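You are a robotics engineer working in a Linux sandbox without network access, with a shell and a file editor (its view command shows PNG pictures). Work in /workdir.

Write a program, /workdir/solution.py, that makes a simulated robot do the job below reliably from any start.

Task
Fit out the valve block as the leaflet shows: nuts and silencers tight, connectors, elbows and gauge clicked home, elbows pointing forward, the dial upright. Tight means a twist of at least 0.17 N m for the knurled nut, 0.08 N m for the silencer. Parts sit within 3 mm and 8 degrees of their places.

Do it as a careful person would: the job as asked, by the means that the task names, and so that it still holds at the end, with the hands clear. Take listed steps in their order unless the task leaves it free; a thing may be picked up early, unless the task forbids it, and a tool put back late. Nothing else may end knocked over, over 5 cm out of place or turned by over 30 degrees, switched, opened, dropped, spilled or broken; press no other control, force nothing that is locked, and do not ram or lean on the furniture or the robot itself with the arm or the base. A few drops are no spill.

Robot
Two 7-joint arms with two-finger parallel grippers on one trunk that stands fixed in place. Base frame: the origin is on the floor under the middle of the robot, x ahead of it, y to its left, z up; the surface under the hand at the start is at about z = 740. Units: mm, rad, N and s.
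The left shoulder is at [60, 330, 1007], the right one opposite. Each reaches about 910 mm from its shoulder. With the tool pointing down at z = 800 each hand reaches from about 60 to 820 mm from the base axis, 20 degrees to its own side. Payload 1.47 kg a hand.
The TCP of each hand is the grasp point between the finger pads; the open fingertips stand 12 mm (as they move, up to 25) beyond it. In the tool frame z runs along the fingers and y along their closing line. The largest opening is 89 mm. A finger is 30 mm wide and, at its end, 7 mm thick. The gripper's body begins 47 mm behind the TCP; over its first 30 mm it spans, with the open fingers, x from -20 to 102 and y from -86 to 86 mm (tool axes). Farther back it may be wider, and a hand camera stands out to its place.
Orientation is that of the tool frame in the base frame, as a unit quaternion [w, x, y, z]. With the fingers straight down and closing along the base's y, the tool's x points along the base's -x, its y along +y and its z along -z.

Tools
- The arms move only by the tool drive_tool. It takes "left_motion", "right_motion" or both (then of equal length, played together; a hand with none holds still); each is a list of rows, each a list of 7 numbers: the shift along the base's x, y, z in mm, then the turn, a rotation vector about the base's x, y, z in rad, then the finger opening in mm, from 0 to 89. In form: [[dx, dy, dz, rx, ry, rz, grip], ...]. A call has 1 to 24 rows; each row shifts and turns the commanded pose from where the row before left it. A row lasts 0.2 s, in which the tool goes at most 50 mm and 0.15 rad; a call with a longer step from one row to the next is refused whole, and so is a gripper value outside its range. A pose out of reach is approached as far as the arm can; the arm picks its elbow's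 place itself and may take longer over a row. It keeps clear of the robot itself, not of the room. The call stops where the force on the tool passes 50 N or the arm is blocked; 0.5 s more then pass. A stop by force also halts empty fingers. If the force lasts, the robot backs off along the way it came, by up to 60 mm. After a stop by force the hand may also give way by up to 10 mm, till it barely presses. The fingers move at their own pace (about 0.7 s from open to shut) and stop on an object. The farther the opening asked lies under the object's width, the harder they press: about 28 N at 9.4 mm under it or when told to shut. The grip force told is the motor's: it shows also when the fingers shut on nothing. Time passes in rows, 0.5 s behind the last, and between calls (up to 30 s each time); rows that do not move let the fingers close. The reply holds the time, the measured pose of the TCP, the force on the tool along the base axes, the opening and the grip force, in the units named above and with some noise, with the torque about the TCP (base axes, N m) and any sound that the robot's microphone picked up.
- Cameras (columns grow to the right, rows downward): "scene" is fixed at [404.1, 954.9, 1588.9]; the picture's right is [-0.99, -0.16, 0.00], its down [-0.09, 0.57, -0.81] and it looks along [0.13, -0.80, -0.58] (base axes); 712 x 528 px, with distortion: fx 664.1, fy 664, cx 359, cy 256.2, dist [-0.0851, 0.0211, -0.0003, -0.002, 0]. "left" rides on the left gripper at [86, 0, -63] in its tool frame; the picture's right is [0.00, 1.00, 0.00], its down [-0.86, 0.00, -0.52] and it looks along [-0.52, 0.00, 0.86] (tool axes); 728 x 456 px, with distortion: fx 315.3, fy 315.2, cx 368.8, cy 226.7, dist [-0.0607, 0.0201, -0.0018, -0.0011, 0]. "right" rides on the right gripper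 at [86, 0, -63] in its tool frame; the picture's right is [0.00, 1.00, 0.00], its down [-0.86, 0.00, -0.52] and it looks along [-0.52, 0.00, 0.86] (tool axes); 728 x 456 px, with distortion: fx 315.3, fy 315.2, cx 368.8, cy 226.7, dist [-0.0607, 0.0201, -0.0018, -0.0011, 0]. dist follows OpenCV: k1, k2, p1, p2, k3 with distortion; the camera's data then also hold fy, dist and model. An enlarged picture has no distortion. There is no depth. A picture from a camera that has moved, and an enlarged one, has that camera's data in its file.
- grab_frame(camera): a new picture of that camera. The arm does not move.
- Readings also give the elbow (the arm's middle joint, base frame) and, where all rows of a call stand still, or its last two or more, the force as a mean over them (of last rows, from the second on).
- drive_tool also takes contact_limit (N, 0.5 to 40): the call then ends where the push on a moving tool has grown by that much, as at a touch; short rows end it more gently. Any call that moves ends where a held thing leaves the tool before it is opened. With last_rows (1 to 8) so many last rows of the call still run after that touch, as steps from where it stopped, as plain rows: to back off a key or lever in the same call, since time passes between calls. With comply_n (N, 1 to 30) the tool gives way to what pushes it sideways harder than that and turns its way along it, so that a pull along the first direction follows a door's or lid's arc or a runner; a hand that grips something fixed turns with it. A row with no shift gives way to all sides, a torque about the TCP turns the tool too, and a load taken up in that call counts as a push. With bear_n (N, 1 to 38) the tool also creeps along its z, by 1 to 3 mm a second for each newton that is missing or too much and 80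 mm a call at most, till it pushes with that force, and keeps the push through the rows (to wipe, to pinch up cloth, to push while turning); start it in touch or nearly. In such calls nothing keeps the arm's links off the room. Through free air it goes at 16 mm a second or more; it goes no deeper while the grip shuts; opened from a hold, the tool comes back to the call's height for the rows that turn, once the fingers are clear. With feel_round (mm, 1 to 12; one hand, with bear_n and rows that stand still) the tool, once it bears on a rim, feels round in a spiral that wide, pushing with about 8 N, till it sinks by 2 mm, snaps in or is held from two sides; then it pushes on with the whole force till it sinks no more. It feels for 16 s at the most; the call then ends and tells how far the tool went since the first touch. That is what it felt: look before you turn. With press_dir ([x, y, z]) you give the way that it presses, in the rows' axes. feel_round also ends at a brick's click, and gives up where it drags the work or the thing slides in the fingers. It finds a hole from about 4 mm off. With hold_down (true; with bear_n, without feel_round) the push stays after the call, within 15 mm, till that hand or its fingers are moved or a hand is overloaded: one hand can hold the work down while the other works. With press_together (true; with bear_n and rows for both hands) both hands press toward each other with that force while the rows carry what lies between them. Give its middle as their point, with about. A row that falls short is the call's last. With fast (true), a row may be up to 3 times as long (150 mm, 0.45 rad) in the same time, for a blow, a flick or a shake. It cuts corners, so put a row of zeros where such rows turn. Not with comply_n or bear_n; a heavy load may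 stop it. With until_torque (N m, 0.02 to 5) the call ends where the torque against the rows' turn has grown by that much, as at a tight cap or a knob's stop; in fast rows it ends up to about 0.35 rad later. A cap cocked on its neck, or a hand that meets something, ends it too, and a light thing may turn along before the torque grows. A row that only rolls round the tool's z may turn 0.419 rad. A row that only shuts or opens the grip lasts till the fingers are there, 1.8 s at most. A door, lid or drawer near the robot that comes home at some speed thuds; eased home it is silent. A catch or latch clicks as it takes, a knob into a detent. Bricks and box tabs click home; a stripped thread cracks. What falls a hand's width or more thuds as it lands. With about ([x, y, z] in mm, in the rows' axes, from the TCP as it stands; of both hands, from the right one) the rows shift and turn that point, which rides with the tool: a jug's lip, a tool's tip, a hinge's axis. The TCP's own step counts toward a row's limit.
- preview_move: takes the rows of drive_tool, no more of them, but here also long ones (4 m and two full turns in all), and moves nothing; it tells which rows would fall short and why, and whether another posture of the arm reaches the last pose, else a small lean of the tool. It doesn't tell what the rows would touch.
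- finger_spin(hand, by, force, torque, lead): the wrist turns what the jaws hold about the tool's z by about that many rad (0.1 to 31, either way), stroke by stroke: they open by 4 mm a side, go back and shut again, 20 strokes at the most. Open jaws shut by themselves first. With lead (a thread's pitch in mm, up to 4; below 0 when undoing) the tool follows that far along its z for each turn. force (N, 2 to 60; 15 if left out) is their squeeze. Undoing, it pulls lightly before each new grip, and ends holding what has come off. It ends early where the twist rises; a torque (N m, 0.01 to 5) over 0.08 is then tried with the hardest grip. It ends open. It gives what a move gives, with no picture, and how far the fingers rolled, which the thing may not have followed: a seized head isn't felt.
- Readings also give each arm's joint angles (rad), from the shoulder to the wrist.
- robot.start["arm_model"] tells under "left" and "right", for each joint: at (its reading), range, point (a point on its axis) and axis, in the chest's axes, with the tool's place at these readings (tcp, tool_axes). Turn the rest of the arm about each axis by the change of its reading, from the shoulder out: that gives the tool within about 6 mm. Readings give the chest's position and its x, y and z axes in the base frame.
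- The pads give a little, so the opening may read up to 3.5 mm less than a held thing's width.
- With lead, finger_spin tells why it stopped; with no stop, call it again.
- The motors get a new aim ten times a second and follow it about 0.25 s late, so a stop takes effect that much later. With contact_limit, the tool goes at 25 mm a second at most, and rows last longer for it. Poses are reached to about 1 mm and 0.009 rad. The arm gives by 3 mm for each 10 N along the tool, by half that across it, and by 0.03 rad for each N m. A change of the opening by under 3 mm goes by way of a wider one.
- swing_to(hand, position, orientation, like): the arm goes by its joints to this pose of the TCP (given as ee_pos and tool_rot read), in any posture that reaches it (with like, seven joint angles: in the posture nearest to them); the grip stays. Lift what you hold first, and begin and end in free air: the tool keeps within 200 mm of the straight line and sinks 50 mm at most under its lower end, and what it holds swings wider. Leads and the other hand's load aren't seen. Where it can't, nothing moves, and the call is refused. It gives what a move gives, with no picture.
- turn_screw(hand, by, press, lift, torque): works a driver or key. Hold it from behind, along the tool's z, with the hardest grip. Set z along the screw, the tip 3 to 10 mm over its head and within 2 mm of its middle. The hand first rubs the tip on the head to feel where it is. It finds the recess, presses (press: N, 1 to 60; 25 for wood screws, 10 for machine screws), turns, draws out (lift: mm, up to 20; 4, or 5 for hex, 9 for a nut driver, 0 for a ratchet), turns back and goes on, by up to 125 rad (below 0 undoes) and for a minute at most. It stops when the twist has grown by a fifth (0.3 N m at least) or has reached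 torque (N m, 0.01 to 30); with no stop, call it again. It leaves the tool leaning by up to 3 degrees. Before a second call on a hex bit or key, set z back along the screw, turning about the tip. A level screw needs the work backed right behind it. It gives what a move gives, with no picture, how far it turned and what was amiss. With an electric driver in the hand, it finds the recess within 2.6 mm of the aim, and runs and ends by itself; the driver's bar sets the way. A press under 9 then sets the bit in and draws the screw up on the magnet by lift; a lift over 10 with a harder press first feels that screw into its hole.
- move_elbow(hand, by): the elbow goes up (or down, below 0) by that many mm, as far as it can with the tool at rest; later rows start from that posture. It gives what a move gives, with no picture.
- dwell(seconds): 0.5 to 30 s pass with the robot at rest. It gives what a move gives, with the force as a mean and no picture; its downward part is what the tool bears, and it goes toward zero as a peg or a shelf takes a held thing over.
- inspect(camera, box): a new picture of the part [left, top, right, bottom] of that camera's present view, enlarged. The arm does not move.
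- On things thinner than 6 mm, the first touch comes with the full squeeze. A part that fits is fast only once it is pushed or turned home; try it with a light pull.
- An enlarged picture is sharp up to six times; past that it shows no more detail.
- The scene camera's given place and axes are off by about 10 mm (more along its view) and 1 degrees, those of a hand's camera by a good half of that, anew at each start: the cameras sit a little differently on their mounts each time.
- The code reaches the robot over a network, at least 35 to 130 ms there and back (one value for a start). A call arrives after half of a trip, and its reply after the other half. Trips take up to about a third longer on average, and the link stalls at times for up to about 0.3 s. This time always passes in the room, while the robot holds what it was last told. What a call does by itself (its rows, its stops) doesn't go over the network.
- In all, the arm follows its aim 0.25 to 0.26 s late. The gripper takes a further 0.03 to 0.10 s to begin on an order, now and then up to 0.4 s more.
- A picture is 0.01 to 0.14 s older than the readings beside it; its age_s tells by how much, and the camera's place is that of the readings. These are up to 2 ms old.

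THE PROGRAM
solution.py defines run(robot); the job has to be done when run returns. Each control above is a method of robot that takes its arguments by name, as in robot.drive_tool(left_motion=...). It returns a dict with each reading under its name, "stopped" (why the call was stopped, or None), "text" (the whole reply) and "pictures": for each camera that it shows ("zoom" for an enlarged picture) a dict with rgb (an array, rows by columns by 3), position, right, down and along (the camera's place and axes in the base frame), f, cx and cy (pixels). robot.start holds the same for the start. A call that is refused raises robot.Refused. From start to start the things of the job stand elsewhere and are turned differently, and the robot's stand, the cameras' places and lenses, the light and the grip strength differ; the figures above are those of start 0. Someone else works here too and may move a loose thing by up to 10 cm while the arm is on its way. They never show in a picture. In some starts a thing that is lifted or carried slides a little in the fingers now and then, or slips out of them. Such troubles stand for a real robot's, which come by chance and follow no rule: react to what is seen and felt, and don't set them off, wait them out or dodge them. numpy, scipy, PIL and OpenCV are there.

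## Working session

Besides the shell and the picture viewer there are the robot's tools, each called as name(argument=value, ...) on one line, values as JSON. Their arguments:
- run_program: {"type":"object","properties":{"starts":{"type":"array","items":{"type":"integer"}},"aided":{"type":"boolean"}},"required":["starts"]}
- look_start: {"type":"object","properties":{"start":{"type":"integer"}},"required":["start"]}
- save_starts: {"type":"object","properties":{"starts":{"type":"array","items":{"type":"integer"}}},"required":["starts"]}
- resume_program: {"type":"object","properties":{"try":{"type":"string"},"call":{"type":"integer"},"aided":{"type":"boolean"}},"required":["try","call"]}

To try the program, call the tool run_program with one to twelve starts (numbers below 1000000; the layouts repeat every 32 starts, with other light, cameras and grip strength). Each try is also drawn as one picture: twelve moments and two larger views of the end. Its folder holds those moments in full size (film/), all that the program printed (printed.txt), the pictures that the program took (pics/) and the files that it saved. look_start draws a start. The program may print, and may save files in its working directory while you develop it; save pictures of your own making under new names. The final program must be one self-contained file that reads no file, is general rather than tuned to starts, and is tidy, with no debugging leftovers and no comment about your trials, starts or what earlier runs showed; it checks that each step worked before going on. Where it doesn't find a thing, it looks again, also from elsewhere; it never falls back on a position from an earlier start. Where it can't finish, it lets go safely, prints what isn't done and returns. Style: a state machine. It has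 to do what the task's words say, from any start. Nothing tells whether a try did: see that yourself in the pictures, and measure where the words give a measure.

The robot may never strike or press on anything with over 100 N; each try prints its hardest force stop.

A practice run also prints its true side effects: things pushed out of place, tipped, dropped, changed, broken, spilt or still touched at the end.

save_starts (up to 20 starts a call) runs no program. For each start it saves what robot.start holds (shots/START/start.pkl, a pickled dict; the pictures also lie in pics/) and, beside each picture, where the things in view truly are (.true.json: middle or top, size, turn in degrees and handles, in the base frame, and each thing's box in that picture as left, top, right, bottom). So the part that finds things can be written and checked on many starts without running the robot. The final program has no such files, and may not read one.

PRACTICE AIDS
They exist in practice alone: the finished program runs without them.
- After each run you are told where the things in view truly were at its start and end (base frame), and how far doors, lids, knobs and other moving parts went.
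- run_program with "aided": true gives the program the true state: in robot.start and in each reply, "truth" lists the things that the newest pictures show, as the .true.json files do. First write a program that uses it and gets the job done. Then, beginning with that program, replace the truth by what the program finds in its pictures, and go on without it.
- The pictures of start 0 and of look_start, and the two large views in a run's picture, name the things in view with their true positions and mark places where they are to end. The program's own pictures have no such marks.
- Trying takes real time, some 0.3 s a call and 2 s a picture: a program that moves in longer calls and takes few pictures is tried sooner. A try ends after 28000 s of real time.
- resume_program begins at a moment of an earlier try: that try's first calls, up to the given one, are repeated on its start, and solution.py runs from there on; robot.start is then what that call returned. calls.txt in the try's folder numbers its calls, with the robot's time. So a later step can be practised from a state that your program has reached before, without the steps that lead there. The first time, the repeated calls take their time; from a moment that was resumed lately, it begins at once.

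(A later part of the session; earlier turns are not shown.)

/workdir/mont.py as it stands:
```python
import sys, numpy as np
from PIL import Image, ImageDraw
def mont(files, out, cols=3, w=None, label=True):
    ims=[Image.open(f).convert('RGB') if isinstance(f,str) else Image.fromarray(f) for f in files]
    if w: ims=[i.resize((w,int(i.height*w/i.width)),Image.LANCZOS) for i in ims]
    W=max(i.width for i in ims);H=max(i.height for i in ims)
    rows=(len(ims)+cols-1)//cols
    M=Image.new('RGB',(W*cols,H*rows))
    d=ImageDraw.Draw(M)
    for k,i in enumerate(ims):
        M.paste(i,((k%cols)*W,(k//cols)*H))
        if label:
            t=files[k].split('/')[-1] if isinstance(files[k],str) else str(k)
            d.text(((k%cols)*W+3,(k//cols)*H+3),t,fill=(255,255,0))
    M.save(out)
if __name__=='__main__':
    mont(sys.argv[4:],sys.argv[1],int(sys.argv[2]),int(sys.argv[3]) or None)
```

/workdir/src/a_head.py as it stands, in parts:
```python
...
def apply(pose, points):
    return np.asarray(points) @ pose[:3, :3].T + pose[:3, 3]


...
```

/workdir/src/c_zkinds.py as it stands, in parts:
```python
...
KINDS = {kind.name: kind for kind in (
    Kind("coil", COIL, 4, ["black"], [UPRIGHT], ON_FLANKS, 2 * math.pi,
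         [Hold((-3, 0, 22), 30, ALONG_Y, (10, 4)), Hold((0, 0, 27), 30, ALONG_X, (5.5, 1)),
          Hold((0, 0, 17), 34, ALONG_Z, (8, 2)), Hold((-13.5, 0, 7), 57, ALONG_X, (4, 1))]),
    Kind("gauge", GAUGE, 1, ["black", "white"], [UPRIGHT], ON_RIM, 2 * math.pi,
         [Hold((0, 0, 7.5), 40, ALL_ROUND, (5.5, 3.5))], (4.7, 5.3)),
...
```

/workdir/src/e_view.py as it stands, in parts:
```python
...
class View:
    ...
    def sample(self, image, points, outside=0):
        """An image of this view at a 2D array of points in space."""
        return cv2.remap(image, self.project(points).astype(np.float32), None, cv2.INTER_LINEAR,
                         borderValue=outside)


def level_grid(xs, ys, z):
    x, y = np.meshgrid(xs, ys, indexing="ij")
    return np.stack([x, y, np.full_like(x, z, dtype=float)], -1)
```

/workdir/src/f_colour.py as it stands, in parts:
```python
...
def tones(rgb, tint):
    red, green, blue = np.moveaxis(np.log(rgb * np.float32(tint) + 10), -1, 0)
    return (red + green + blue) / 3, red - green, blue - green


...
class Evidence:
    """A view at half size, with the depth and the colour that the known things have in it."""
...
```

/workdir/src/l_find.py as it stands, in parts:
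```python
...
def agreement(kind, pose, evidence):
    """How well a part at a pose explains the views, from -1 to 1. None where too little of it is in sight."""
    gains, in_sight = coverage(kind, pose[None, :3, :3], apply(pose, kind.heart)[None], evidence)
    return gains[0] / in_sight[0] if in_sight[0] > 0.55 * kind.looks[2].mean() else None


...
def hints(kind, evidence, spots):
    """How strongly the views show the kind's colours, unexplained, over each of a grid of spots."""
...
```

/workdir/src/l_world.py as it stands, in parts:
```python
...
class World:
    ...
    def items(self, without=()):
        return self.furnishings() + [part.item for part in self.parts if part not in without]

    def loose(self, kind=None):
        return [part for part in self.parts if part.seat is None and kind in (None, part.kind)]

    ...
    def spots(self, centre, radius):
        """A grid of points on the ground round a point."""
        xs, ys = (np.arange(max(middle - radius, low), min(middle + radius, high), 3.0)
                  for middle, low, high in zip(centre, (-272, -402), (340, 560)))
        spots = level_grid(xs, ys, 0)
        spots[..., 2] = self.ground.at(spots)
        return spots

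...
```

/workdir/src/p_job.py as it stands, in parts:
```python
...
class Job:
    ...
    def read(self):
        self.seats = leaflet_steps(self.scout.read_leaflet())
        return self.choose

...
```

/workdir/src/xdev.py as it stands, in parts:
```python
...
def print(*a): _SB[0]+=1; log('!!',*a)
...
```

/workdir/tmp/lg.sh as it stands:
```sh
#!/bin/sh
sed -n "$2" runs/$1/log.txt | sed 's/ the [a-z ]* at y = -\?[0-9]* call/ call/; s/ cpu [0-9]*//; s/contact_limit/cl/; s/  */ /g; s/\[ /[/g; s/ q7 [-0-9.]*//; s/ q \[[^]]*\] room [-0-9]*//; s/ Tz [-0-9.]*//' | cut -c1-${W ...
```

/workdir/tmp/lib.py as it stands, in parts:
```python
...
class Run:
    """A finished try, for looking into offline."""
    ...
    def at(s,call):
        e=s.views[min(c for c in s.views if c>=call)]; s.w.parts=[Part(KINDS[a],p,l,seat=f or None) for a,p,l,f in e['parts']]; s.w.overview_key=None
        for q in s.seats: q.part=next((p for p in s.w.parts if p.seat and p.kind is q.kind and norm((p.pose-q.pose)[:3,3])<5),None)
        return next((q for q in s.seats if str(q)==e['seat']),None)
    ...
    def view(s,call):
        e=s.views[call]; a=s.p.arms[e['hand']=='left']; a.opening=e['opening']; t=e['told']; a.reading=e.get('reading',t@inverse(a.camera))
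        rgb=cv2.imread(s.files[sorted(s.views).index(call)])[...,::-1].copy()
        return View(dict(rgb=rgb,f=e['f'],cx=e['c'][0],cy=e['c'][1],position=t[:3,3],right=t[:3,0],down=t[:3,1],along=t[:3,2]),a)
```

```bash
cd /workdir; cat src/l_find.py src/l_world.py src/o_scout.py
```

```text
# ------------------------------------------------------------------------- finding the parts

CHANCE = np.random.default_rng(0)
ANY_TURNS = Rotation.from_quat(CHANCE.normal(size=(2500, 4))).as_matrix()
LEVEL_SPREAD = (3, 3, 0.5, 0.002, 0.002, 0.15)
FREE_SPREAD = (3, 3, 3, 0.15, 0.15, 0.15)
SEATED_SPREAD = (0.5, 0.5, 3, 0.003, 0.003, 0.15)


def coverage(kind, turns, centres, evidence):
    """For many placings of a part: the area by which it explains the views better, and the area in sight."""
    points, colours, areas = kind.looks
    turns, centres = np.float32(turns), np.float32(centres)
    gains, in_sight = np.zeros((2, len(turns)))
    for seen in evidence:
        sides = (np.einsum("nab,na->nb", turns, np.float32(seen.view.eye) - centres) @ kind.SIDES.T).argmax(1)
        pixels, shown = seen.locate((points[sides] - kind.heart) @ turns.transpose(0, 2, 1) + centres[:, None])
        gains += areas[sides] * (seen.gain(colours[sides], pixels) * shown).mean(1)
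        in_sight += areas[sides] * shown.mean(1)
    return gains, in_sight


def agreement(kind, pose, evidence):
    """How well a part at a pose explains the views, from -1 to 1. None where too little of it is in sight."""
    gains, in_sight = coverage(kind, pose[None, :3, :3], apply(pose, kind.heart)[None], evidence)
    return gains[0] / in_sight[0] if in_sight[0] > 0.55 * kind.looks[2].mean() else None


def depth_below(kind, turns):
    """How far a part reaches down from its heart."""
    return -((kind.tips - kind.heart) @ turns[:, 2].T).min(0)


def climb(kind, turns, centres, evidence, ground=None):
    """The best poses that a random search reaches from given placings. On a ground, they only slide and spin."""
    def settle(turns, centres):
        lowest = depth_below(kind, turns)
        if ground is None:
            centres[:, 2] = np.maximum(centres[:, 2], BENCH_Z - 0.5 + lowest)
        else:
            level = ground.at(centres)
            in_hole = (turns[:, 2, 2] > 0.9) & (level > RACK_TOP - 1)
            centres[:, 2] = level + np.where(in_hole, kind.heart[2] + kind.proud, lowest)
        return coverage(kind, turns, centres, evidence)[0]

    tries = 20
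    runners, free, steps = (30, np.ones(6), (3.5, 3, 2.5, 2, 1.5, 1.2, 0.8)) if ground is None else \
        (10, np.array([1, 1, 0, 0, 0, 1]), (3.5, 2.5, 1.6, 1.0))
    best = np.argsort(-settle(turns, centres))[:runners]
    for step in steps:
        moves = CHANCE.normal(size=(len(best), tries, 6)) * step * free
        moves[:, 0] = 0
        turns = Rotation.from_rotvec(moves[..., 3:].reshape(-1, 3) / 16).as_matrix() @ np.repeat(turns[best], tries, 0)
        centres = (centres[best, None] + moves[..., :3]).reshape(-1, 3)
        scores = settle(turns, centres)
        best = scores.reshape(-1, tries).argmax(1) + np.arange(0, len(scores), tries)
    return [frame(turns[k], centres[k] - turns[k] @ kind.heart) for k in best[np.argsort(-scores[best])]]


def difference(kind, pose, other):
    """How far the part at one pose is shifted and turned from the part at another, symmetry aside."""
    apart = norm(apply(pose, kind.shape.centre) - apply(other, kind.shape.centre))
    between = inverse(other) @ pose
    tilt = math.acos(np.clip(between[2, 2], -1, 1))
    spin = wrap(heading((align(between[:3, 2], Z) @ between)[:3, 0]), kind.period) if kind.period else 0.0
    return apart, math.hypot(tilt, spin)


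@dataclass(eq=False)
class Part:
    kind: Kind
    pose: np.ndarray
    level: bool = True          # it rests on a level face
    agreement: float = 1.0
    support: float = 1.0
    seat: object = None         # where it is fitted

    @property
    def heart(self):
        return apply(self.pose, self.kind.heart)

    @property
    def item(self):
        return self.kind.shape, self.pose

    @property
    def merit(self):
        return 0.6 * self.agreement + self.support + (0.07 if self.kind.holes else 0.2) * self.level

    @property
    def likely(self):
        return self.agreement > 0.12 and self.support > 0.62 and 0.6 * self.agreement + self.support > 0.85

    def intrudes(self, items):
        """Whether its body would stand inside something else."""
        points = self.kind.looks[0].reshape(-1, 3)[::37]
        return (distance_to(items, apply(self.pose, points[points[:, 2] > 0])) < -2.5).mean() > 0.03


def read_dial(pose, views):
    """The gauge's pose, turned about its axis so that the needle lies where the views show it."""
    angles = np.radians(np.arange(360))
    spokes = np.arange(4, 12, 0.5)[:, None, None] * np.stack([np.cos(angles), np.sin(angles), 0 * angles], 1)
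    points, redness = apply(pose, spokes + 16 * Z), np.zeros(360)
    for view in views:
        if unit(view.eye - pose[:3, 3]) @ pose[:3, 2] > 0.3:
            red = np.clip(tones(view.sample(view.rgb, points), view.tint)[1] - 0.15, 0, 0.6)
            redness += view.scale_at(pose[:3, 3]) * (red * view.shows(view.project(points))).mean(0)
    if redness.max() < 0.1:
        return pose
    weights = np.maximum(redness - redness.max() / 2, 0) * (np.cos(angles - angles[redness.argmax()]) > 0.97)
    return pose @ turn((np.angle(weights @ np.exp(1j * angles)) - NEEDLE) * Z)


def fit_part(kind, guess, views, *settings):
    fit = fit_edges(kind.shape, guess, views, *settings)
    if kind.shape is GAUGE:
        fit.pose = read_dial(fit.pose, views)
    return fit


def fit_in_hand(kind, held, view, width):
    """How a part sits between the pads: about as it was taken, unless the picture shows that it slid."""
    fingers, axes = [(finger_shape(width), view.tool)], np.kron(np.eye(2), view.tool[:3, :3])
    firm, slack = (axes @ np.diag(np.square(spread)) @ axes.T
                   for spread in ((1.5, 0.5, 0.5, 0.004, 0.02, 0.02), (5, 0.5, 5, 0.004, 0.15, 0.02)))

    def fit(guess, spread, reaches=(2, 1.3, 0.8, 0.5, 0.3), count=300):
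        return fit_part(kind, guess, [view], reaches, spread, count, fingers, True)

    taken, slid = fit(view.tool @ held, firm), fit(view.tool @ held, slack)
    if max(taken.support, slid.support) < 0.8:
        starts = [fit(view.tool @ shift(x, 0, z) @ turn(angle * Y) @ held, slack, (2.5, 1.5, 0.8), 120)
                  for x in range(-9, 10, 3) for z in (-3, 2, 7, 12) for angle in (-0.25, 0, 0.25)]
        slid = fit(max(starts, key=lambda start: start.support).pose, slack)
    return slid if slid.support > taken.support + 0.06 else taken


def sharpen(kind, pose, level, evidence, blockers):
    """The part that a rough pose leads to, made exact by its edges."""
    views = [seen.view for seen in evidence[:4]]
    fit = fit_part(kind, pose, views, (2, 1.3, 0.8, 0.5), LEVEL_SPREAD if level else FREE_SPREAD, 160, blockers)
    return Part(kind, fit.pose, level, agreement(kind, fit.pose, evidence) or -1.0, fit.support)


def find_at(kind, spot, evidence, ground, blockers, known=None):
    """The part that suits the views best near a spot. known: what was found there before."""
    def placings(turns, reach):
        centres = spot + CHANCE.uniform(-reach, reach, (len(turns), 3)) * kind.shape.radius
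        centres[:, 2] = ground.at(centres) + depth_below(kind, turns) + CHANCE.uniform(0, 6, len(turns))
        return turns, centres

    def convincing():
        return finds and max(find.merit for find in finds) > 1.3

    finds = [sharpen(kind, known.pose, known.level, evidence, blockers)] if known else []
    if not convincing():
        yaws = Rotation.from_rotvec(np.arange(500)[:, None] * Z * 2.4).as_matrix()
        turns = np.vstack([yaws @ rest[:3, :3] for rest in (UPRIGHT, *kind.rests)])
        finds.append(sharpen(kind, climb(kind, *placings(turns, 0.3), evidence[:3], ground)[0], True, evidence, blockers))
    if not convincing():
        poses = [find.pose for find in finds]
        for pose in climb(kind, *placings(ANY_TURNS, 0.2), evidence[:3]):
            if len(poses) < len(finds) + 3 and all(difference(kind, pose, other)[1] > 0.3 for other in poses[len(finds):]):
                poses.append(pose)
        finds += [sharpen(kind, pose, False, evidence, blockers) for pose in poses]
    return max(finds, key=lambda find: find.merit)


def hints(kind, evidence, spots):
    """How strongly the views show the kind's colours, unexplained, over each of a grid of spots."""
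    width = 0.2 * kind.looks[2].mean() ** 0.5 / norm(spots[1, 0, :2] - spots[0, 0, :2])
    layers = []
    for share in (0.5, 0.9):
        above = np.float32(spots + share * np.ptp(kind.tips @ kind.rests[0][2, :3]) * Z)
        gains, counts = np.zeros((2, *spots.shape[:2]), np.float32)
        for seen in evidence:
            pixels, shown = seen.locate(above)
            gains += shown * np.max([seen.gain(PALETTE.index(colour), pixels) for colour in kind.colours], 0)
            counts += shown
        layers.append(cv2.GaussianBlur(np.where(counts > 0, gains / np.maximum(counts, 1), -0.5), (0, 0), width))
    return np.max(layers, 0)


def best_views(evidence, point, count):
    """The views that show a point, the closest and steepest first."""
    around = np.float32(point + 12 * np.vstack([np.eye(3), -np.eye(3)[:2]]))
    shares = [seen.locate(around)[1].mean() for seen in evidence]
    order = sorted(range(len(evidence)), key=lambda k: -shares[k] ** 2 * evidence[k].view.scale_at(point)
                   * unit(evidence[k].view.eye - point)[2])
    return [evidence[k] for k in order[:count] if shares[k] > 0.5]


def find_all(kind, evidence, spots, ground, blockers, tries):
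    """The parts of a kind that the views show over some spots and that are not yet known, the best first."""
    strengths, finds = hints(kind, evidence, spots), []
    for _ in range(tries):
        cell = np.unravel_index(strengths.argmax(), strengths.shape)
        if strengths[cell] < 0.1:
            break
        near = best_views(evidence, spots[cell] + 12 * Z, 5)
        strengths[norm((spots - spots[cell])[..., :2]) < kind.shape.radius] = -1
        if near:
            find = find_at(kind, spots[cell], near, ground, blockers)
            if find.likely and not find.intrudes(blockers + [other.item for other in finds]):
                finds.append(find)
                strengths[norm((spots - find.heart)[..., :2]) < kind.shape.radius] = -1
    return sorted(finds, key=lambda find: -find.merit)


# --------------------------------------------------------------------------- what stands where

class World:
    """What is known of the bench: the furnishings, and the parts that are not in a hand."""

    def __init__(self):
        self.leaflet, self.trays, self.ground, self.bare = None, {}, None, None
        self.parts = []
        self.overview_key, self.overview_relief = None, None

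    def tall(self):
        """What the arms must keep away from. Till the leaflet is found, it may stand anywhere behind the block."""
        leaflets = [self.leaflet] if self.leaflet is not None else [shift(110, y, BENCH_Z) for y in (-120, 300)]
        return [(ROOM, HERE)] + [(LEAFLET, pose) for pose in leaflets]

    def furnishings(self):
        trays = [(TRAYS[colour], pose) for colour, pose in self.trays.items()]
        return [(BENCH, HERE), (FIXTURE, HERE), (BYSTANDERS, HERE)] + self.tall() + trays

    def items(self, without=()):
        return self.furnishings() + [part.item for part in self.parts if part not in without]

    def loose(self, kind=None):
        return [part for part in self.parts if part.seat is None and kind in (None, part.kind)]

    def overview(self):
        """A coarse relief for moves through the air. It allows for a loose part at any place."""
        fitted = [part.item for part in self.parts if part.seat]
        if self.overview_key != len(fitted):
            self.overview_key = len(fitted)
            self.overview_relief = Relief([(FIXTURE, HERE), (BYSTANDERS, HERE)] + fitted, (0, 0), 640, 6.0, BENCH_Z + 56)
        return self.overview_relief

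    def lay_out(self, views):
        """Finds the leaflet and the trays."""
        leaflet = find_leaflet(views)
        self.leaflet = self.leaflet if leaflet is None else leaflet
        for colour in TRAYS:
            pose = find_tray(views, colour)
            if pose is not None:
                self.trays[colour] = pose
        self.ground = Relief([(FIXTURE, HERE)] + [(TRAYS[colour], pose) for colour, pose in self.trays.items()],
                             (0, 60), 500, 2.0)
        self.bare = Relief(self.furnishings()[1:], (0, 50), 600, 1.5)

    def relief(self, without=()):
        """A fine relief for work close to things."""
        return self.bare.plus(part.item for part in self.parts if part not in without)

    def headroom(self, tool, opening, load=None):
        """How far the tool must rise for the pads and their load to be clear over all that is near them."""
        points = pad_points(round(opening))
        points = apply(tool, points if load is None else np.vstack([points, load]))
        relief = Relief(self.items(), tool[:3, 3], 90, 1.5)
        tops = relief.at(points, 9)
        return max((tops - points[:, 2])[tops < 100].max(initial=-9) + 7, 0)

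    def update(self, views, centre, radius, target=None, held=()):
        """Brings the loose parts round a point up to date. A target is measured anew, and given back if still there."""
        fixed = self.items(without=self.loose())
        evidence = [Evidence(view, fixed) for view in views]
        scores = {part: agreement(part.kind, part.pose, best_views(evidence, part.heart, 3))
                  for part in self.loose() if part is not target and norm(part.heart - centre) < radius + 80}
        self.parts = [part for part in self.parts if part is not target and (scores.get(part) or 1) > 0.05]
        confirmed = [part for part in self.loose() if scores.get(part)]
        self.paint(evidence, [part for part in self.loose() if part in scores])
        if target:
            near = best_views(evidence, target.heart, 3)
            again = near and find_at(target.kind, target.heart, near, self.ground, self.items(), target)
            target = again if again and again.likely else None
            if target:
                self.parts.append(target)
                confirmed.append(target)
                self.paint(evidence, [target])
        spots = self.spots(centre, radius)
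        for kind in KINDS.values():
            self.add_finds(kind, evidence, spots, confirmed, kind.count - sum(part.kind is kind for part in held))
        return target

    def spots(self, centre, radius):
        """A grid of points on the ground round a point."""
        xs, ys = (np.arange(max(middle - radius, low), min(middle + radius, high), 3.0)
                  for middle, low, high in zip(centre, (-272, -402), (340, 560)))
        spots = level_grid(xs, ys, 0)
        spots[..., 2] = self.ground.at(spots)
        return spots

    def add_finds(self, kind, evidence, spots, confirmed, count):
        """Adds the parts that the views newly show. One too many means that a part out of sight was moved here."""
        room = count - sum(part.kind is kind and bool(part.seat or part in confirmed) for part in self.parts)
        finds = find_all(kind, evidence, spots, self.ground, self.items(), room + 2)[:room] if room > 0 else []
        for find in finds:
            if sum(part.kind is kind for part in self.parts) >= count:
                if find.support < 0.75:
                    continue
                unseen = [part for part in self.loose(kind) if part not in confirmed and part not in finds]
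                self.parts.remove(min(unseen, key=lambda part: norm(part.heart - find.heart)))
            self.parts.append(find)
        self.paint(evidence, [find for find in finds if find in self.parts])

    @staticmethod
    def paint(evidence, parts):
        for seen in evidence if parts else ():
            seen.paint([part.item for part in parts])


# ------------------------------------------------------------------------------ looking about

def off_axis(cameras, point):
    return norm(np.cross(cameras[:, :3, 2], unit(point - cameras[:, :3, 3])))


def facing(point, side):
    """A cost for cameras that favours a straight look at a point from one side."""
    return lambda cameras: 3 * norm(unit(cameras[:, :3, 3] - point) - side) + 2 * off_axis(cameras, point)


class Scout:
    """Finds out with the hand cameras where everything is."""

    def __init__(self, world, pilot):
        self.world, self.pilot = world, pilot

    def nearest_first(self, point):
        return self.pilot.arms[::-1] if point[1] > 170 else self.pilot.arms

    def view_by_either(self, point, span, distances, cost):
        return next(filter(None, (self.pilot.look(arm, point, span, distances, cost) for arm in self.nearest_first(point))), None)

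    def top_view(self, arm, point, span=330, distance=300):
        return self.pilot.look(arm, np.array(point, float), span, (distance, distance + 40),
                               lambda cameras: facing(point, Z)(cameras) + np.abs(cameras[:, 0, 0]))

    def slant_view(self, arm, yaw, lean):
        """The block and the rack, seen with the tool turned and leant by about so much."""
        point = np.array([-65.0, 20 + 40 * arm.side, 0])
        wanted = turn(arm.side * yaw * Z) @ turn(lean * Y) @ DOWN @ CAMERA_IN_TOOL
        return self.pilot.look(arm, point, 280, (260,), lambda cameras: (
            3 * norm(turn_of(cameras @ inverse(wanted))) + 2 * off_axis(cameras, point)))

    def close_views(self, point, count, span=110):
        """Near views of a point from different sides, past what stands round it."""
        relief, views = self.world.relief(), []

        def cost(cameras):
            lines = unit(cameras[:, :3, 3] - point)
            blocked = ~relief.clears(point + lines[:, None] * np.arange(35, 110, 8)[:, None], 7.5, 0)
            alike = sum(np.abs(lines[:, :2] @ unit(view.eye - point)[:2]) for view in views)
            return (2 * off_axis(cameras, point) + 4 * np.abs(lines[:, 2] - 0.85) + 2 * blocked + 4 * alike
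                    + 0.004 * norm(cameras[:, :3, 3] - point) + CHANCE.uniform(0, 0.1, len(cameras)))

        for _ in range(count):
            views += filter(None, [self.view_by_either(point, span, (180, 220, 270), cost)])
        return views

    def sweep(self, arm, jitter=0.0):
        """Views from above of the arm's half of the bench."""
        rows = (100, 300) if arm.side > 0 else (-100, -290)
        spots = [(x, y, BENCH_Z) for k, y in enumerate(rows) for x in (-170, -30, 110)[::1 - 2 * k]]
        views = [self.top_view(arm, spot + CHANCE.uniform(-jitter, jitter, 3) * (1, 1, 0)) for spot in spots]
        return list(filter(None, views))

    def find_block(self):
        """Puts the block's frame roughly in place."""
        arms = self.pilot.arms
        views = itertools.chain((arm.first_picture() for arm in arms),
                                (self.top_view(arm, (-60, y, 0), 500, 380) for arm in arms for y in (0, 120, -120)))
        fit = next(filter(None, (view and sight_fixture(view, 200) for view in views)), None)
        if not fit:
            raise Setback("the valve block is not in sight")
        base = inverse(shift(*fit.pose[:2, 3]) @ turn(heading(fit.pose[:3, 0]) * Z)) @ arms[0].base
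        for arm in arms:
            arm.set_stand(base, arm.mount)

    def survey(self):
        """Calibrates the cameras on the block, and finds the leaflet, the trays and the parts."""
        self.find_block()
        slant, steep, sightings = [], [], []
        for arm in self.pilot.arms:
            for count, (yaw, lean) in enumerate(((0, 0.04), (1.57, 0.54), (3.14, 0.24), (4.6, 0.24), (0.8, 0.3), (2.3, 0.3))):
                if count < 4 or sum(view.arm is arm for view, _ in sightings) < 3:
                    view = self.slant_view(arm, yaw, lean)
                    slant += filter(None, [view])
                    sightings += self.sightings([view])
            if not any(view.arm is arm for view, _ in sightings):
                raise Setback(f"the {arm.hand} camera does not see the valve block")
            steep += self.sweep(arm)
        calibrate(sightings + self.sightings(steep), self.pilot.arms)
        for arm in self.pilot.arms:
            arm.tint = camera_tint([view for view in slant + steep if view.arm is arm])
        for view in slant + steep:
            view.settle()
        self.world.lay_out(steep)
        self.world.update(slant + steep, np.zeros(3), 600)

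    @staticmethod
    def sightings(views):
        fits = [(view, sight_fixture(view, 30)) for view in views if view]
        return [(view, fit) for view, fit in fits if fit]

    def read_leaflet(self):
        """The elbows' colours, from left to right."""
        if self.world.leaflet is None:
            raise Setback("the leaflet is not in sight")
        point = apply(self.world.leaflet, ELBOWS_ON_PAGE.mean(0))
        for yaw in (0, 0.5, -0.5):
            side = apply(turn((yaw + CHANCE.uniform(-0.2, 0.2)) * Z), (-0.62, 0, 0.78))
            view = self.view_by_either(point, 160, (260, 320), facing(point, side))
            colours = view and read_elbow_colours(view, self.world.leaflet)
            if colours:
                return colours
        raise Setback("the leaflet cannot be read")

    def search(self, kind, places):
        """Looks for a part of a kind: round some places first, then all over the bench."""
        known = len(self.world.loose(kind))
        for place in places:
            place = np.array([*place[:2], BENCH_Z])
            view = next(filter(None, (self.top_view(arm, place) for arm in self.nearest_first(place))), None)
            if view:
                self.world.update([view], place, 220)
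            if len(self.world.loose(kind)) > known:
                return
        self.world.update([view for arm in self.pilot.arms for view in self.sweep(arm, 45)], np.zeros(3), 600)
```

```bash
cd /workdir; cat tmp/v.py; cat tmp/lib.py; python3 tmp/v.py 023_start1:124,126,128,156
```

```text
# v.py run:call ... -> montage of the pictures with the last fit(s) made in each
exec(open('/workdir/tmp/lib.py').read())
ims=[]; R={}
for a in sys.argv[1:]:
    d,cs=a.split(':'); r=R.get(d) or R.setdefault(d,Run(d))
    for c in cs.split(','):
        c=min(k for k in r.views if k>=int(c)); v=r.view(c); im=(255*(v.rgb/255.)**0.6).astype('u1'); txt=''
        fs=[f for f in r.fits if f['calls'][0]==c and f['name']!='fixture']
        for f in sorted(fs,key=lambda f:-f['support'])[:1]:
            draw(v,[(KINDS[f['name']].shape,f['pose'])],in_hand=f['in_hand'],im=im,count=120); txt=' %.2f'%f['support']
        cv2.putText(im,'%s %d%s'%(d[4:],c,txt),(30,30),0,0.8,(255,255,0),2); ims.append(im)
mont(ims,'/workdir/tmp/m.png',3 if len(ims)>4 else 2,int(os.environ.get('W',520)),label=False)
import os; os.environ['OMP_NUM_THREADS']='1'
import glob,pickle,sys,time,json
for _f in sorted(glob.glob('/workdir/src/[a-w]_*.py')): exec(compile(open(_f).read(),_f,'exec'))
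sys.path.insert(0,'/workdir')
from mont import mont
np.set_printoptions(suppress=True,precision=2,linewidth=170)
if 'colour_drop' not in globals():
    def colour_drop(view,profile,colours): return 1.0
def undist(c):
    if 'dist' not in c: return c
    K=np.array([[c['f'],0,c['cx']],[0,c['fy'],c['cy']],[0,0,1]]); K2=K.copy(); K2[1,1]=c['f']
    return {**c,'rgb':cv2.undistort(c['rgb'],K,np.array(c['dist']),None,K2)}
def draw(v,items,gamma=0.7,count=300,in_hand=False,im=None):
    if im is None: im=(255*(v.rgb/255.)**gamma).astype('u1')
    for shape,pose in items:
        P,_,_=outline(v,shape,pose,count,in_hand=in_hand)
        for p in v.project(P): cv2.circle(im,(int(round(p[0]*16)),int(round(p[1]*16))),10,(0,255,0),-1,cv2.LINE_AA,4)
    return im
class NoRobot:
    def __init__(s,n): s.start=pickle.load(open(f'/workdir/shots/{n}/start.pkl','rb'))
def load(n):
    F,M,rec=pickle.load(open(f'/workdir/data/{n}.pkl','rb')); rob=NoRobot(n)
    arms={h:Arm(rob,h) for h in M}
    for h,a in arms.items(): a.set_stand(inverse(F),M[h]); a.opening=89
    vs=[View({**r['pic'],'rgb':cv2.imdecode(r['pic']['rgb'],1)},arms[r['hand']]) for r in rec]
    for v in vs: v.reading=v.told@inverse(v.arm.camera); v.settle()
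    for a in arms.values(): a.tint=camera_tint([v for v in vs if v.arm is a])
    for v in vs: v.settle()
    return F,vs,[r['tag'] for r in rec]
def save_world(w,f): pickle.dump((w.leaflet,w.trays,[(p.kind.name,p.pose,p.level) for p in w.parts]),open(f,'wb'))
def load_world(n):
    w=World(); w.leaflet,w.trays,ps=pickle.load(open(f'/workdir/tmp/found{n}.pkl','rb')); w.parts=[Part(KINDS[a],p,l) for a,p,l in ps]
    w.ground=Relief([(FIXTURE,HERE)]+[(TRAYS[c],p) for c,p in w.trays.items()],(0,60),500,2.0); w.bare=Relief(w.furnishings()[1:],(0,50),600,1.5); return w
def truth(n):
    T={}
    for c in ('scene','left','right'):
        for t in json.load(open(f'/workdir/shots/{n}/pics/000_{c}.true.json'))['things']: T[(t['name'],tuple(t['centre']))]=t
    return list(T.values())
def mosaic(vs,z=-30,xs=np.arange(-300,380,1.),ys=np.arange(-450,560,1.)):
    G=level_grid(xs[::-1],ys[::-1],z); best=np.full(G.shape[:2],-1.); out=np.zeros(G.shape,'u1')
    for v in vs:
        w=unit(v.eye-G)[...,2]*(v.sample(v.clear,G)>0)-0.01; m=w>best; best[m]=w[m]; out[m]=v.sample(v.rgb,G)[m]
    return out
class Run:
    """A finished try, for looking into offline."""
    def __init__(s,d):
        s.d=d if os.path.isdir(d) else '/workdir/runs/'+d; s.n=int(d.split('start')[1]); s.__dict__.update(pickle.load(open(s.d+'/ev.pkl','rb')))
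        s.views={e['call']:e for e in s.ev if e['what']=='view'}; s.fits=[e for e in s.ev if e['what']=='fit']
        s.files=sorted(glob.glob(s.d+'/pics/*_zoom.png'),key=lambda f:int(os.path.basename(f).split('_')[0]))
        s.w=World(); s.w.leaflet,s.w.trays=s.leaflet,s.trays
        rob=NoRobot(0)
        if hasattr(s,'start'): rob.start={**s.start,'pictures':rob.start['pictures']}
        s.p=Pilot(rob,s.w)
        for a,m,t,d in zip(s.p.arms,s.mounts,s.tints,getattr(s,'drifts',[(0,0,0)]*2)): a.set_stand(s.base,m,d); a.tint=t
        s.w.ground=Relief([(FIXTURE,HERE)]+[(TRAYS[c],p) for c,p in s.trays.items()],(0,60),500,2.0); s.w.bare=Relief(s.w.furnishings()[1:],(0,50),600,1.5)
        s.pl=Planner(s.w,s.p); s.seats=leaflet_steps(['blue','red','blue','red'])
    def at(s,call):
        e=s.views[min(c for c in s.views if c>=call)]; s.w.parts=[Part(KINDS[a],p,l,seat=f or None) for a,p,l,f in e['parts']]; s.w.overview_key=None
        for q in s.seats: q.part=next((p for p in s.w.parts if p.seat and p.kind is q.kind and norm((p.pose-q.pose)[:3,3])<5),None)
        return next((q for q in s.seats if str(q)==e['seat']),None)
    def near(s,pt): return min(s.w.parts,key=lambda p:norm((p.heart-np.r_[pt[:2],0])[:2]))
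    def view(s,call):
        e=s.views[call]; a=s.p.arms[e['hand']=='left']; a.opening=e['opening']; t=e['told']; a.reading=e.get('reading',t@inverse(a.camera))
        rgb=cv2.imread(s.files[sorted(s.views).index(call)])[...,::-1].copy()
        return View(dict(rgb=rgb,f=e['f'],cx=e['c'][0],cy=e['c'][1],position=t[:3,3],right=t[:3,0],down=t[:3,1],along=t[:3,2]),a)
```

View /workdir/tmp/m.png

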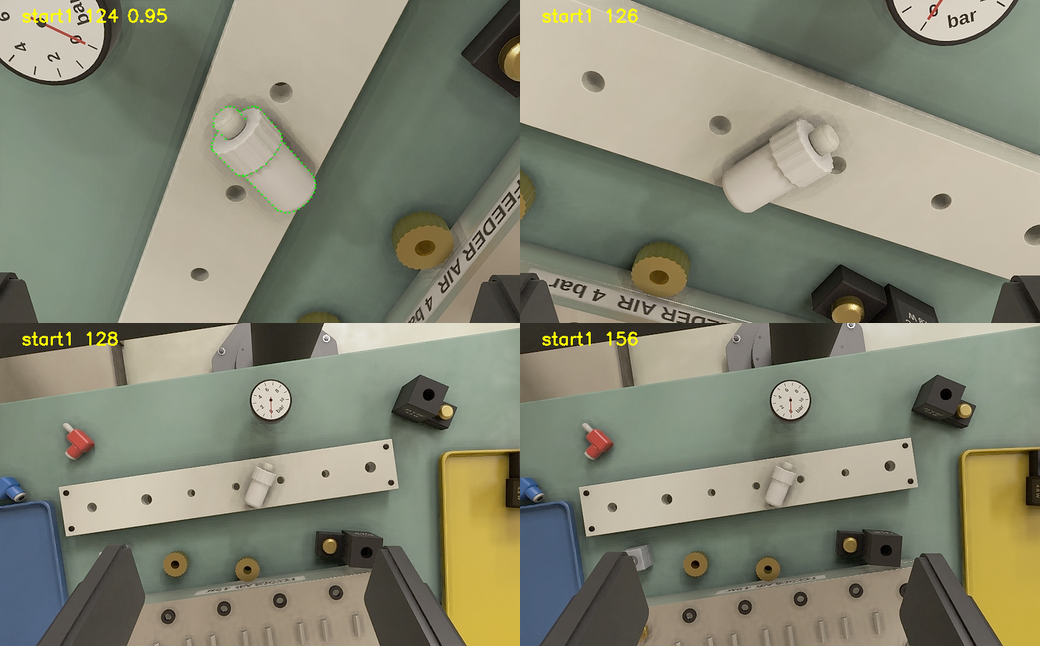

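```bash
cd /workdir; cat src/f_colour.py src/e_view.py
```

```text
# ------------------------------------------------------------------------------------ colours

BENCH_RGB = np.array([86.0, 106.0, 92.0])
# A pixel's tone is its log brightness, log red over green and log blue over green, once the bench has
# BENCH_RGB. Each colour has a few shades (lit, in shadow, in glare): share, mean tone, spread of the tone.
COLOURS = {
    "bench": [(0.73, 4.50, -0.20, -0.14, 0.22, 0.03, 0.03),
              (0.17, 4.00, -0.17, -0.15, 0.29, 0.03, 0.04),
              (0.10, 4.75, -0.17, -0.10, 0.17, 0.03, 0.02)],
    "yellow": [(0.70, 4.56, 0.20, -1.17, 0.17, 0.02, 0.15),
               (0.18, 4.77, 0.17, -0.81, 0.17, 0.02, 0.11),
               (0.12, 4.05, 0.25, -1.19, 0.34, 0.03, 0.17)],
    "navy": [(0.59, 4.27, -0.36, 0.43, 0.16, 0.03, 0.03),
             (0.27, 4.20, -0.31, 0.39, 0.26, 0.03, 0.03),
             (0.13, 4.01, -0.26, 0.34, 0.48, 0.04, 0.04)],
    "cream": [(0.75, 5.13, 0.03, -0.11, 0.15, 0.02, 0.02),
              (0.10, 5.18, 0.02, -0.10, 0.14, 0.03, 0.03),
              (0.15, 4.40, 0.02, -0.15, 0.40, 0.03, 0.04)],
    "metal": [(0.78, 4.63, 0.09, -0.17, 0.20, 0.02, 0.03),
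              (0.17, 5.00, 0.05, -0.10, 0.23, 0.03, 0.04),
              (0.05, 4.30, -0.04, -0.15, 0.29, 0.07, 0.04)],
    "dark": [(0.76, 3.88, 0.07, -0.18, 0.44, 0.04, 0.06),
             (0.24, 2.45, 0.02, -0.02, 0.19, 0.07, 0.07)],
    "black": [(0.51, 3.43, 0.06, -0.05, 0.27, 0.03, 0.04),
              (0.44, 3.15, 0.04, -0.09, 0.48, 0.06, 0.07),
              (0.05, 3.11, 0.15, -0.32, 0.34, 0.05, 0.10)],
    "brass": [(0.56, 4.24, 0.27, -0.76, 0.18, 0.03, 0.05),
              (0.22, 4.42, 0.21, -0.67, 0.30, 0.03, 0.06),
              (0.17, 3.65, 0.09, -0.71, 0.28, 0.10, 0.15),
              (0.05, 5.01, 0.12, -0.52, 0.24, 0.04, 0.10)],
    "grey": [(0.60, 4.48, -0.02, -0.00, 0.25, 0.03, 0.03),
             (0.35, 3.98, -0.01, -0.06, 0.29, 0.05, 0.04),
             (0.04, 4.27, -0.04, 0.05, 0.39, 0.02, 0.04)],
    "white": [(0.57, 5.17, 0.03, -0.06, 0.20, 0.02, 0.03),
              (0.24, 4.59, 0.05, -0.13, 0.32, 0.03, 0.05),
              (0.16, 5.29, 0.00, -0.03, 0.15, 0.03, 0.03),
              (0.02, 4.49, 0.12, -0.29, 0.19, 0.03, 0.06)],
    "pale": [(0.51, 4.95, 0.02, -0.08, 0.22, 0.03, 0.03),
             (0.32, 4.49, 0.04, -0.12, 0.31, 0.03, 0.04),
             (0.17, 4.43, 0.06, -0.11, 0.48, 0.11, 0.12)],
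    "red": [(0.63, 4.16, 1.17, -0.13, 0.19, 0.08, 0.03),
            (0.19, 3.63, 0.99, -0.17, 0.31, 0.18, 0.06),
            (0.18, 4.54, 0.86, -0.05, 0.22, 0.15, 0.03)],
    "blue": [(0.53, 4.31, -0.53, 0.61, 0.21, 0.06, 0.03),
             (0.28, 4.21, -0.43, 0.54, 0.40, 0.06, 0.04),
             (0.19, 4.32, -0.29, 0.43, 0.60, 0.08, 0.07)],
}
PALETTE = list(COLOURS) + ["busy"]      # busy: things of any colour
TONE_AXES = np.arange(2.3, 5.6, 0.1), np.arange(-0.8, 1.4, 0.02), np.arange(-1.6, 0.8, 0.02)
STRAY = -1.5                            # the log likelihood of a tone that nothing explains


def likeness_table():
    """The log likelihood of each tone under each colour."""
    table = []
    for shades in COLOURS.values():
        density = 1e-4
        for share, *numbers in shades:
            bells = [np.exp(-0.5 * ((axis - mean) / spread) ** 2) / (2.507 * spread)
                     for axis, mean, spread in zip(TONE_AXES, numbers[:3], numbers[3:])]
            density = density + share * np.einsum("i,j,k", *bells)
        table.append(np.float32(np.log(density)).ravel())
    return np.array(table + [np.max(table, 0)])


LIKENESS = likeness_table()


def tones(rgb, tint):
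    red, green, blue = np.moveaxis(np.log(rgb * np.float32(tint) + 10), -1, 0)
    return (red + green + blue) / 3, red - green, blue - green


def tone_codes(rgb, tint):
    """The pixels' columns in LIKENESS."""
    codes = 0
    for values, axis in zip(tones(rgb, tint), TONE_AXES):
        steps = (values - float(axis[0])) / float(axis[1] - axis[0]) + 0.5
        codes = codes * len(axis) + np.clip(steps, 0, len(axis) - 1).astype(np.int32)
    return codes


def camera_tint(views):
    """The factors that give the front strip of the bench its known colour in one camera's pictures."""
    strip = level_grid(np.arange(-265, -185, 4.0), np.arange(-390, 400, 4.0), BENCH_Z)
    return BENCH_RGB / np.median(np.vstack([v.sample(v.rgb, strip)[v.shows(v.project(strip))] for v in views]), 0)


class Evidence:
    """A view at half size, with the depth and the colour that the known things have in it."""

    def __init__(self, view, items):
        self.view = view
        width, height = view.size // 2
        small = cv2.resize(view.rgb[:2 * height, :2 * width], (width, height), interpolation=cv2.INTER_AREA)
        self.codes = tone_codes(small, view.tint)
        self.rays = np.float32(view.rays(2 * np.indices((width, height)).T + 0.5))
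        self.depth = np.where(view.clear[:2 * height:2, :2 * width:2], 9e3, 0).astype(np.float32)
        self.depth[[0, -1]] = self.depth[:, [0, -1]] = 0
        self.colours = np.full((height, width), PALETTE.index("busy"), np.uint8)
        self.background = None
        self.paint(items)

    def paint(self, items):
        """Adds things to what is known."""
        for shape, pose in items:
            for solid in shape.solids:
                pixels = np.clip(self.view.project(apply(pose, solid.corners)) / 2, 0, self.depth.shape[::-1])
                (left, top), (right, bottom) = pixels.min(0).astype(int), np.ceil(pixels.max(0)).astype(int)
                if left < right and top < bottom:
                    self.paint_solid(solid, pose, np.s_[top:bottom + 1, left:right + 1])
        nearby = [spread(self.colours, np.ones((3, 3))) for spread in (cv2.dilate, cv2.erode)]
        self.background = np.maximum(np.max([LIKENESS[colours, self.codes] for colours in (self.colours, *nearby)], 0), STRAY)

    def paint_solid(self, solid, pose, window):
        planes, rays = np.float32(solid.planes @ inverse(pose)), self.rays[window]
        slope = planes[:, :3] @ rays.reshape(-1, 3).T + np.float32(1e-12)
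        reach = -np.float32(planes[:, :3] @ self.view.eye + planes[:, 3])[:, None] / slope
        enter = np.where(slope < 0, reach, 0).max(0).reshape(rays.shape[:2])
        leave = np.where(slope > 0, reach, np.inf).min(0).reshape(rays.shape[:2])
        nearer = (enter < leave) & (enter < self.depth[window])
        self.depth[window][nearer] = enter[nearer]
        self.colours[window][nearer] = PALETTE.index(solid.colour)

    def locate(self, points):
        """The pixels of points, as indices into the flattened picture, and which points are in sight."""
        back = np.float32(inverse(self.view.pose))
        x, y, z = np.moveaxis(points @ back[:3, :3].T + back[:3, 3], -1, 0)
        scale = np.float32(self.view.focal / 2) / np.maximum(z, 1)
        height, width = self.depth.shape
        u, v = (np.clip(along * scale + np.float32(middle / 2 + 0.25), 0, size - 1).astype(np.int32)
                for along, middle, size in zip((x, y), self.view.middle, (width, height)))
        pixels = v * width + u
        return pixels, self.depth.ravel()[pixels] > np.maximum(z - 3, 0)

    def gain(self, colours, pixels):
        """How much better colours explain pixels than the known things do, from -1 to 1."""
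        return np.clip((LIKENESS[colours, self.codes.ravel()[pixels]] - self.background.ravel()[pixels]) / 3, -1, 1)


def colour_drop(view, profile, colours):
    """Favours the places along lines across an outline where the shape's colour ends."""
    if view.tint is None:
        return 1.0
    likes = LIKENESS[np.array([PALETTE.index(colour) for colour in colours])[:, None], tone_codes(profile, view.tint)]
    inside = np.clip((likes + 3) / 6, 0, 1)
    return 0.3 + np.maximum(np.roll(inside, 4, 1) - np.roll(inside, -4, 1), 0)


# ----------------------------------------------------------------------------------- pictures

def camera_pose(picture):
    axes = np.stack([picture["right"], picture["down"], picture["along"]], 1)
    return frame(Rotation.from_matrix(axes).as_matrix(), picture["position"])


class View:
    """A picture without distortion, and the pose of the camera that took it."""

    def __init__(self, picture, arm):
        self.rgb = picture["rgb"]
        self.arm, self.opening, self.reading = arm, arm.opening, arm.reading
        self.focal = float(picture["f"])
        self.middle = np.array([picture["cx"], picture["cy"]], float)
        self.size = np.array(self.rgb.shape[1::-1])
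        self.told = camera_pose(picture)
        self.settle()

    def settle(self):
        """Takes over what is known by now of the robot's stand and of the camera."""
        self.pose = self.arm.base @ self.told @ self.arm.mount
        self.tool = self.arm.origin @ self.reading
        self.tint = self.arm.tint
        self.clear = np.ones(self.rgb.shape[:2], np.uint8)
        for piece in finger_pieces(self.opening):
            grown = piece + 1.5 * np.sign(piece - piece.mean(0))
            seen = apply(inverse(self.pose) @ self.tool, grown)
            seen[:, 2] = np.maximum(seen[:, 2], 15)
            outline = cv2.convexHull((seen[:, :2] / seen[:, 2:] * self.focal + self.middle).astype(np.int32))
            cv2.fillConvexPoly(self.clear, outline, 0)

    @property
    def eye(self):
        return self.pose[:3, 3]

    def project(self, points):
        seen = apply(inverse(self.pose), points)
        return seen[..., :2] / np.maximum(seen[..., 2:], 1.0) * self.focal + self.middle

    def rays(self, pixels):
        flat = (np.asarray(pixels, float) - self.middle) / self.focal
        return np.concatenate([flat, np.ones_like(flat[..., :1])], -1) @ self.pose[:3, :3].T

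    def on_level(self, pixels, z):
        rays = self.rays(pixels)
        return self.eye + rays * ((z - self.eye[2]) / np.minimum(rays[..., 2:], -1e-3))

    def scale_at(self, point):
        """Pixels to the mm."""
        return self.focal / max((point - self.eye) @ self.pose[:3, 2], 1.0)

    def shows(self, pixels, margin=0, past_fingers=True):
        inside = ((pixels >= margin) & (pixels < self.size - 1 - margin)).all(-1)
        if past_fingers:
            u, v = np.moveaxis(np.clip(pixels, 0, self.size - 1).astype(int), -1, 0)
            inside &= self.clear[v, u] > 0
        return inside

    def sample(self, image, points, outside=0):
        """An image of this view at a 2D array of points in space."""
        return cv2.remap(image, self.project(points).astype(np.float32), None, cv2.INTER_LINEAR,
                         borderValue=outside)


def level_grid(xs, ys, z):
    x, y = np.meshgrid(xs, ys, indexing="ij")
    return np.stack([x, y, np.full_like(x, z, dtype=float)], -1)
```

```bash
cd /workdir; cat > tmp/t1.py <<'E'
exec(open('/workdir/tmp/lib.py').read())
r=Run('023_start1'); r.at(124)
f=[f for f in r.fits if f['calls'][0]==124][-1]; k=KINDS['silencer']
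for cs in ([124,126],[128],[156],[130]):
    vs=[r.view(c) for c in cs]; fixed=r.w.items(without=r.w.loose())
    ev=[Evidence(v,fixed) for v in vs]
    print(cs,agreement(k,f['pose'],ev))
    sp=r.w.spots(np.array([-150,22,0]),60); h=hints(k,ev,sp); c=np.unravel_index(h.argmax(),h.shape); print('  hint',h.max(),sp[c])
    v=vs[0]
    for nm,p in (('sil',apply(f['pose'],[(0,0,22)])[0]+9*Z),('rack',np.array([-150,-22,-10.])),('rack2',np.array([-140,65,-10.]))):
        g=level_grid(p[0]+np.arange(-2,3.),p[1]+np.arange(-2,3.),p[2]); print('   ',nm,[round(float(t.mean()),3) for t in tones(v.sample(v.rgb,g),v.tint)])
E
python3 tmp/t1.py; W=170 tmp/lg.sh 023_start13 '150,200p'
```

```text
[124, 126] -0.140923858352365
  hint -0.0925316 [-141.   16.  -10.]
    sil [5.103, 0.015, -0.077]
    rack [5.029, 0.009, -0.132]
    rack2 [5.051, 0.01, -0.125]
[128] -0.21476785224073677
  hint -0.119237415 [-138.   19.  -10.]
    sil [5.177, 0.014, -0.076]
    rack [5.109, 0.011, -0.129]
    rack2 [5.135, 0.01, -0.124]
[156] -0.15967472016786258
  hint -0.069844715 [-138.   22.  -10.]
    sil [5.081, 0.017, -0.077]
    rack [5.021, 0.009, -0.132]
    rack2 [5.04, 0.012, -0.125]
[130] -0.18348934411121112
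  hint 0.0061261277 [-156.    4.  -10.]
    sil [5.129, 0.016, -0.077]
    rack [5.059, 0.008, -0.13]
    rack2 [5.095, 0.009, -0.119]
 113 drive r t340 [28.8 -129.1 72.9] F [0.4 0.8 0.1] w 88.40 
 pic 114 r eye [-25. -205. 148.] at [28. -129. 15.]
 fit silencer 1 0.95 0.45 [-0.32 0.21 -0.37] [0.03 0.04 0.45]
# choose call 114
# examine call 114
 115 swing r t346 [-349. -220.9 313.3] F [-0.2 1.6 0.5] w 88.40 
 116 swing l t349 [-226.3 267.6 74.9] F [-0.9 -0.2 -0.2] w 88.70 
 pic 117 l eye [-311. 278. 145.] at [-219. 267. -16.]
 fit coil 1 0.97 0.54 [0.74 0.42 -0.26] [-0. 0.01 0.11]
 part [-218.49 267.22 -16.14] tilt 0 True 0.77 0.97 move right fit 30 (6.0, 6.0) lean [0. 0.] tool [-3. 0. 36.67] goal [28. 81. 0.]
# approach call 117
 118 drive r t351 [-349.1 -220.9 313.3] F [0. 1.1 -0.8] w 41.70 
 119 swing l t353 [-350.1 539.2 313.6] F [0.6 -0.5 0.3] w 88.70 
 120 swing r t356 [-222.1 265. 74.8] F [0.1 0.2 -0.6] w 41.70 
 121 swing r t357 [-221.6 265. 35.1] F [0.6 0.2 0.4] w 41.70 
 pic 122 r eye [-310. 233. 109.] at [-218. 267. -16.]
 fit coil 1 0.96 0.56 [-1.03 0.19 -0.57] [-0.01 -0. 0.33]
 123 swing r t358 [-223.3 265.8 34.2] F [0.3 -0.4 -0.6] w 41.70 
# grasp call 123
 124 drive r {'cl': 5} t360 [-223.2 267.1 5.5] F [-0.2 1.1 -0.6] w 41.70 
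 125 drive r t362 [-223.2 267.1 5.4] F [-0.5 -0.3 0.9] w 29.60 
# carry call 125
 126 drive r {'cl': 15} t362 [-223.3 266.8 13.6] rel [-254.58 184.49 -22.7 ] F [0.3 -0.1 -0.3] w 29.60 
 127 drive r t368 [-73.5 163.7 45.1] rel [-100.97 86.15 8.79] F [-0.7 0.7 -0.7] w 30.30 
 128 drive r t370 [-36.7 137.3 55.2] rel [-62.72 59.21 18.9 ] F [0.9 -1. -1.2] w 0.00 STOP row 7: the force on the tool passed its limit at 50 N (the readings are from af
!! the coil at y = 81: the right arm was stopped in row 7 (right hand): the force on the tool passed its limit at 50 N (the readings are from after the stop); the command
# recover call 128
 129 drive r t371 [-38. 139.3 55. ] rel [-64. 61.25 18.7 ] F [-0.3 -0.1 -0.7] w 0.00 | stops so far: 1, the hardest at 50 N
 130 drive r {'cl': 10} t373 [-39.4 141.9 80.5] F [0.3 -0.9 0.1] w 0.00 | stops so far: 1, the hardest at 50 N
# search call 130
 131 drive r t374 [-39.3 142.1 80.5] F [0.9 0. -0.5] w 88.60 | stops so far: 1, the hardest at 50 N
 132 swing r t377 [-75.8 148.7 212.7] F [-0.8 0. -0.3] w 88.60 | stops so far: 1, the hardest at 50 N
 pic 133 r eye [-34. 141. 325.] at [-36. 142. -30.]
 134 swing r t383 [-348.8 -220.7 313.5] F [0.1 0. -1.1] w 88.60 | stops so far: 1, the hardest at 50 N
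 135 swing l t386 [-178.9 260.7 171.4] F [0.2 0.6 -0.4] w 88.70 | stops so far: 1, the hardest at 50 N
 pic 136 l eye [-216. 264. 274.] at [-219. 267. -30.]
 fit coil 1 0.63 0.39 [1.34 -0.23 0.38] [-1.83 -3.17 -1.18]
 137 swing l t390 [-350.5 539.4 313.5] F [-0.7 -0.7 0.6] w 88.70 | stops so far: 1, the hardest at 50 N
 138 swing r t392 [-86.1 -143.1 211.4] F [0.6 -0.3 0.7] w 88.60 | stops so far: 1, the hardest at 50 N
 pic 139 r eye [-128. -136. 324.] at [-127. -137. -30.]
 140 swing r t397 [-85.3 -60.8 212.1] F [0.1 -0.1 0.8] w 88.60 | stops so far: 1, the hardest at 50 N
 pic 141 r eye [-44. -68. 324.] at [-45. -67. -30.]
 142 swing r t399 [56.8 -50. 171.6] F [-0.2 0. -0.2] w 88.60 | stops so far: 1, the hardest at 50 N
 pic 143 r eye [98. -57. 284.] at [96. -56. -30.]
 144 swing r t401 [89.4 -243. 172.2] F [0.6 0.6 0. ] w 88.60 | stops so far: 1, the hardest at 50 N
 pic 145 r eye [131. -251. 284.] at [129. -249. -30.]
 146 swing r t403 [-98.8 -257.8 171.4] F [-0.5 -0.3 0. ] w 88.60 | stops so far: 1, the hardest at 50 N
 pic 147 r eye [-58. -265. 284.] at [-59. -264. -30.]
 148 swing r t404 [-186.6 -275.3 171.9] F [-0.5 -0.9 -0.6] w 88.60 | stops so far: 1, the hardest at 50 N
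 pic 149 r eye [-146. -283. 284.] at [-146. -281. -30.]
 150 swing r t408 [-348.7 -220.8 313.4] F [-0.4 -0.1 0. ] w 88.60 | stops so far: 1, the hardest at 50 N
```

```bash
cd /workdir; grep -n "^ *128 drive" runs/023_start13/log.txt; grep -n "^ *127 drive" runs/023_start13/log.txt; sed -n 175p runs/023_start13/log.txt; python3 tmp/v.py 023_start13:122,133,141,160; grep -n "parts \[" runs/023_start13/log.txt | cut -c1-1200
```

```text
174:    128 drive r  t370 [-36.7 137.3  55.2] rel [-62.72  59.21  18.9 ] F [ 0.9 -1.  -1.2] Tz 0.01 w 0.00 q [ 0.9  0.7 -0.5  1.5  0.4  1.  -0.5] room 158 STOP row 7: the force on the tool passed its limit at 50 N (the readings are from after the stop); the commanded pose is now the measured one | stops so far: 1, the hardest at 50 N
173:    127 drive r  t368 [-73.5 163.7  45.1] rel [-100.97   86.15    8.79] F [-0.7  0.7 -0.7] Tz 0.00 w 30.30 q [ 0.9  0.6 -0.4  1.6  0.3  0.9 -0.9] room 158  
!! the coil at y = 81: the right arm was stopped in row 7 (right hand): the force on the tool passed its limit at 50 N (the readings are from after the stop); the commanded pose is now the measured one
48:parts [('coil', [-84.0, -17.0, -16.0], 1.41), ('coil', [-219.0, 267.0, -16.0], 1.39), ('coil', [48.0, 229.0, -12.0], 1.24), ('gauge', [83.0, 28.0, -3.0], 1.26), ('nut', [-80.0, -109.0, -23.0], 1.41), ('nut', [-225.0, -339.0, -23.0], 1.41), ('nut', [-225.0, -275.0, -23.0], 1.37), ('nut', [116.0, -391.0, -24.0], 1.27), ('red elbow', [-215.0, 82.0, -23.0], 1.23), ('red elbow', [-95.0, 108.0, -23.0], 1.18), ('blue elbow', [101.0, -75.0, -23.0], 1.43), ('blue elbow', [38.0, 280.0, -18.0], 1.05), ('silencer', [-171.0, -307.0, -7.0], 1.48), ('silencer', [-32.0, -178.0, -7.0], 1.45), ('connector', [-100.0, -239.0, -14.0], 1.52), ('connector', [61.0, -177.0,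 -19.0], 1.44), ('connector', [-189.0, -217.0, -18.0], 1.39)]
```

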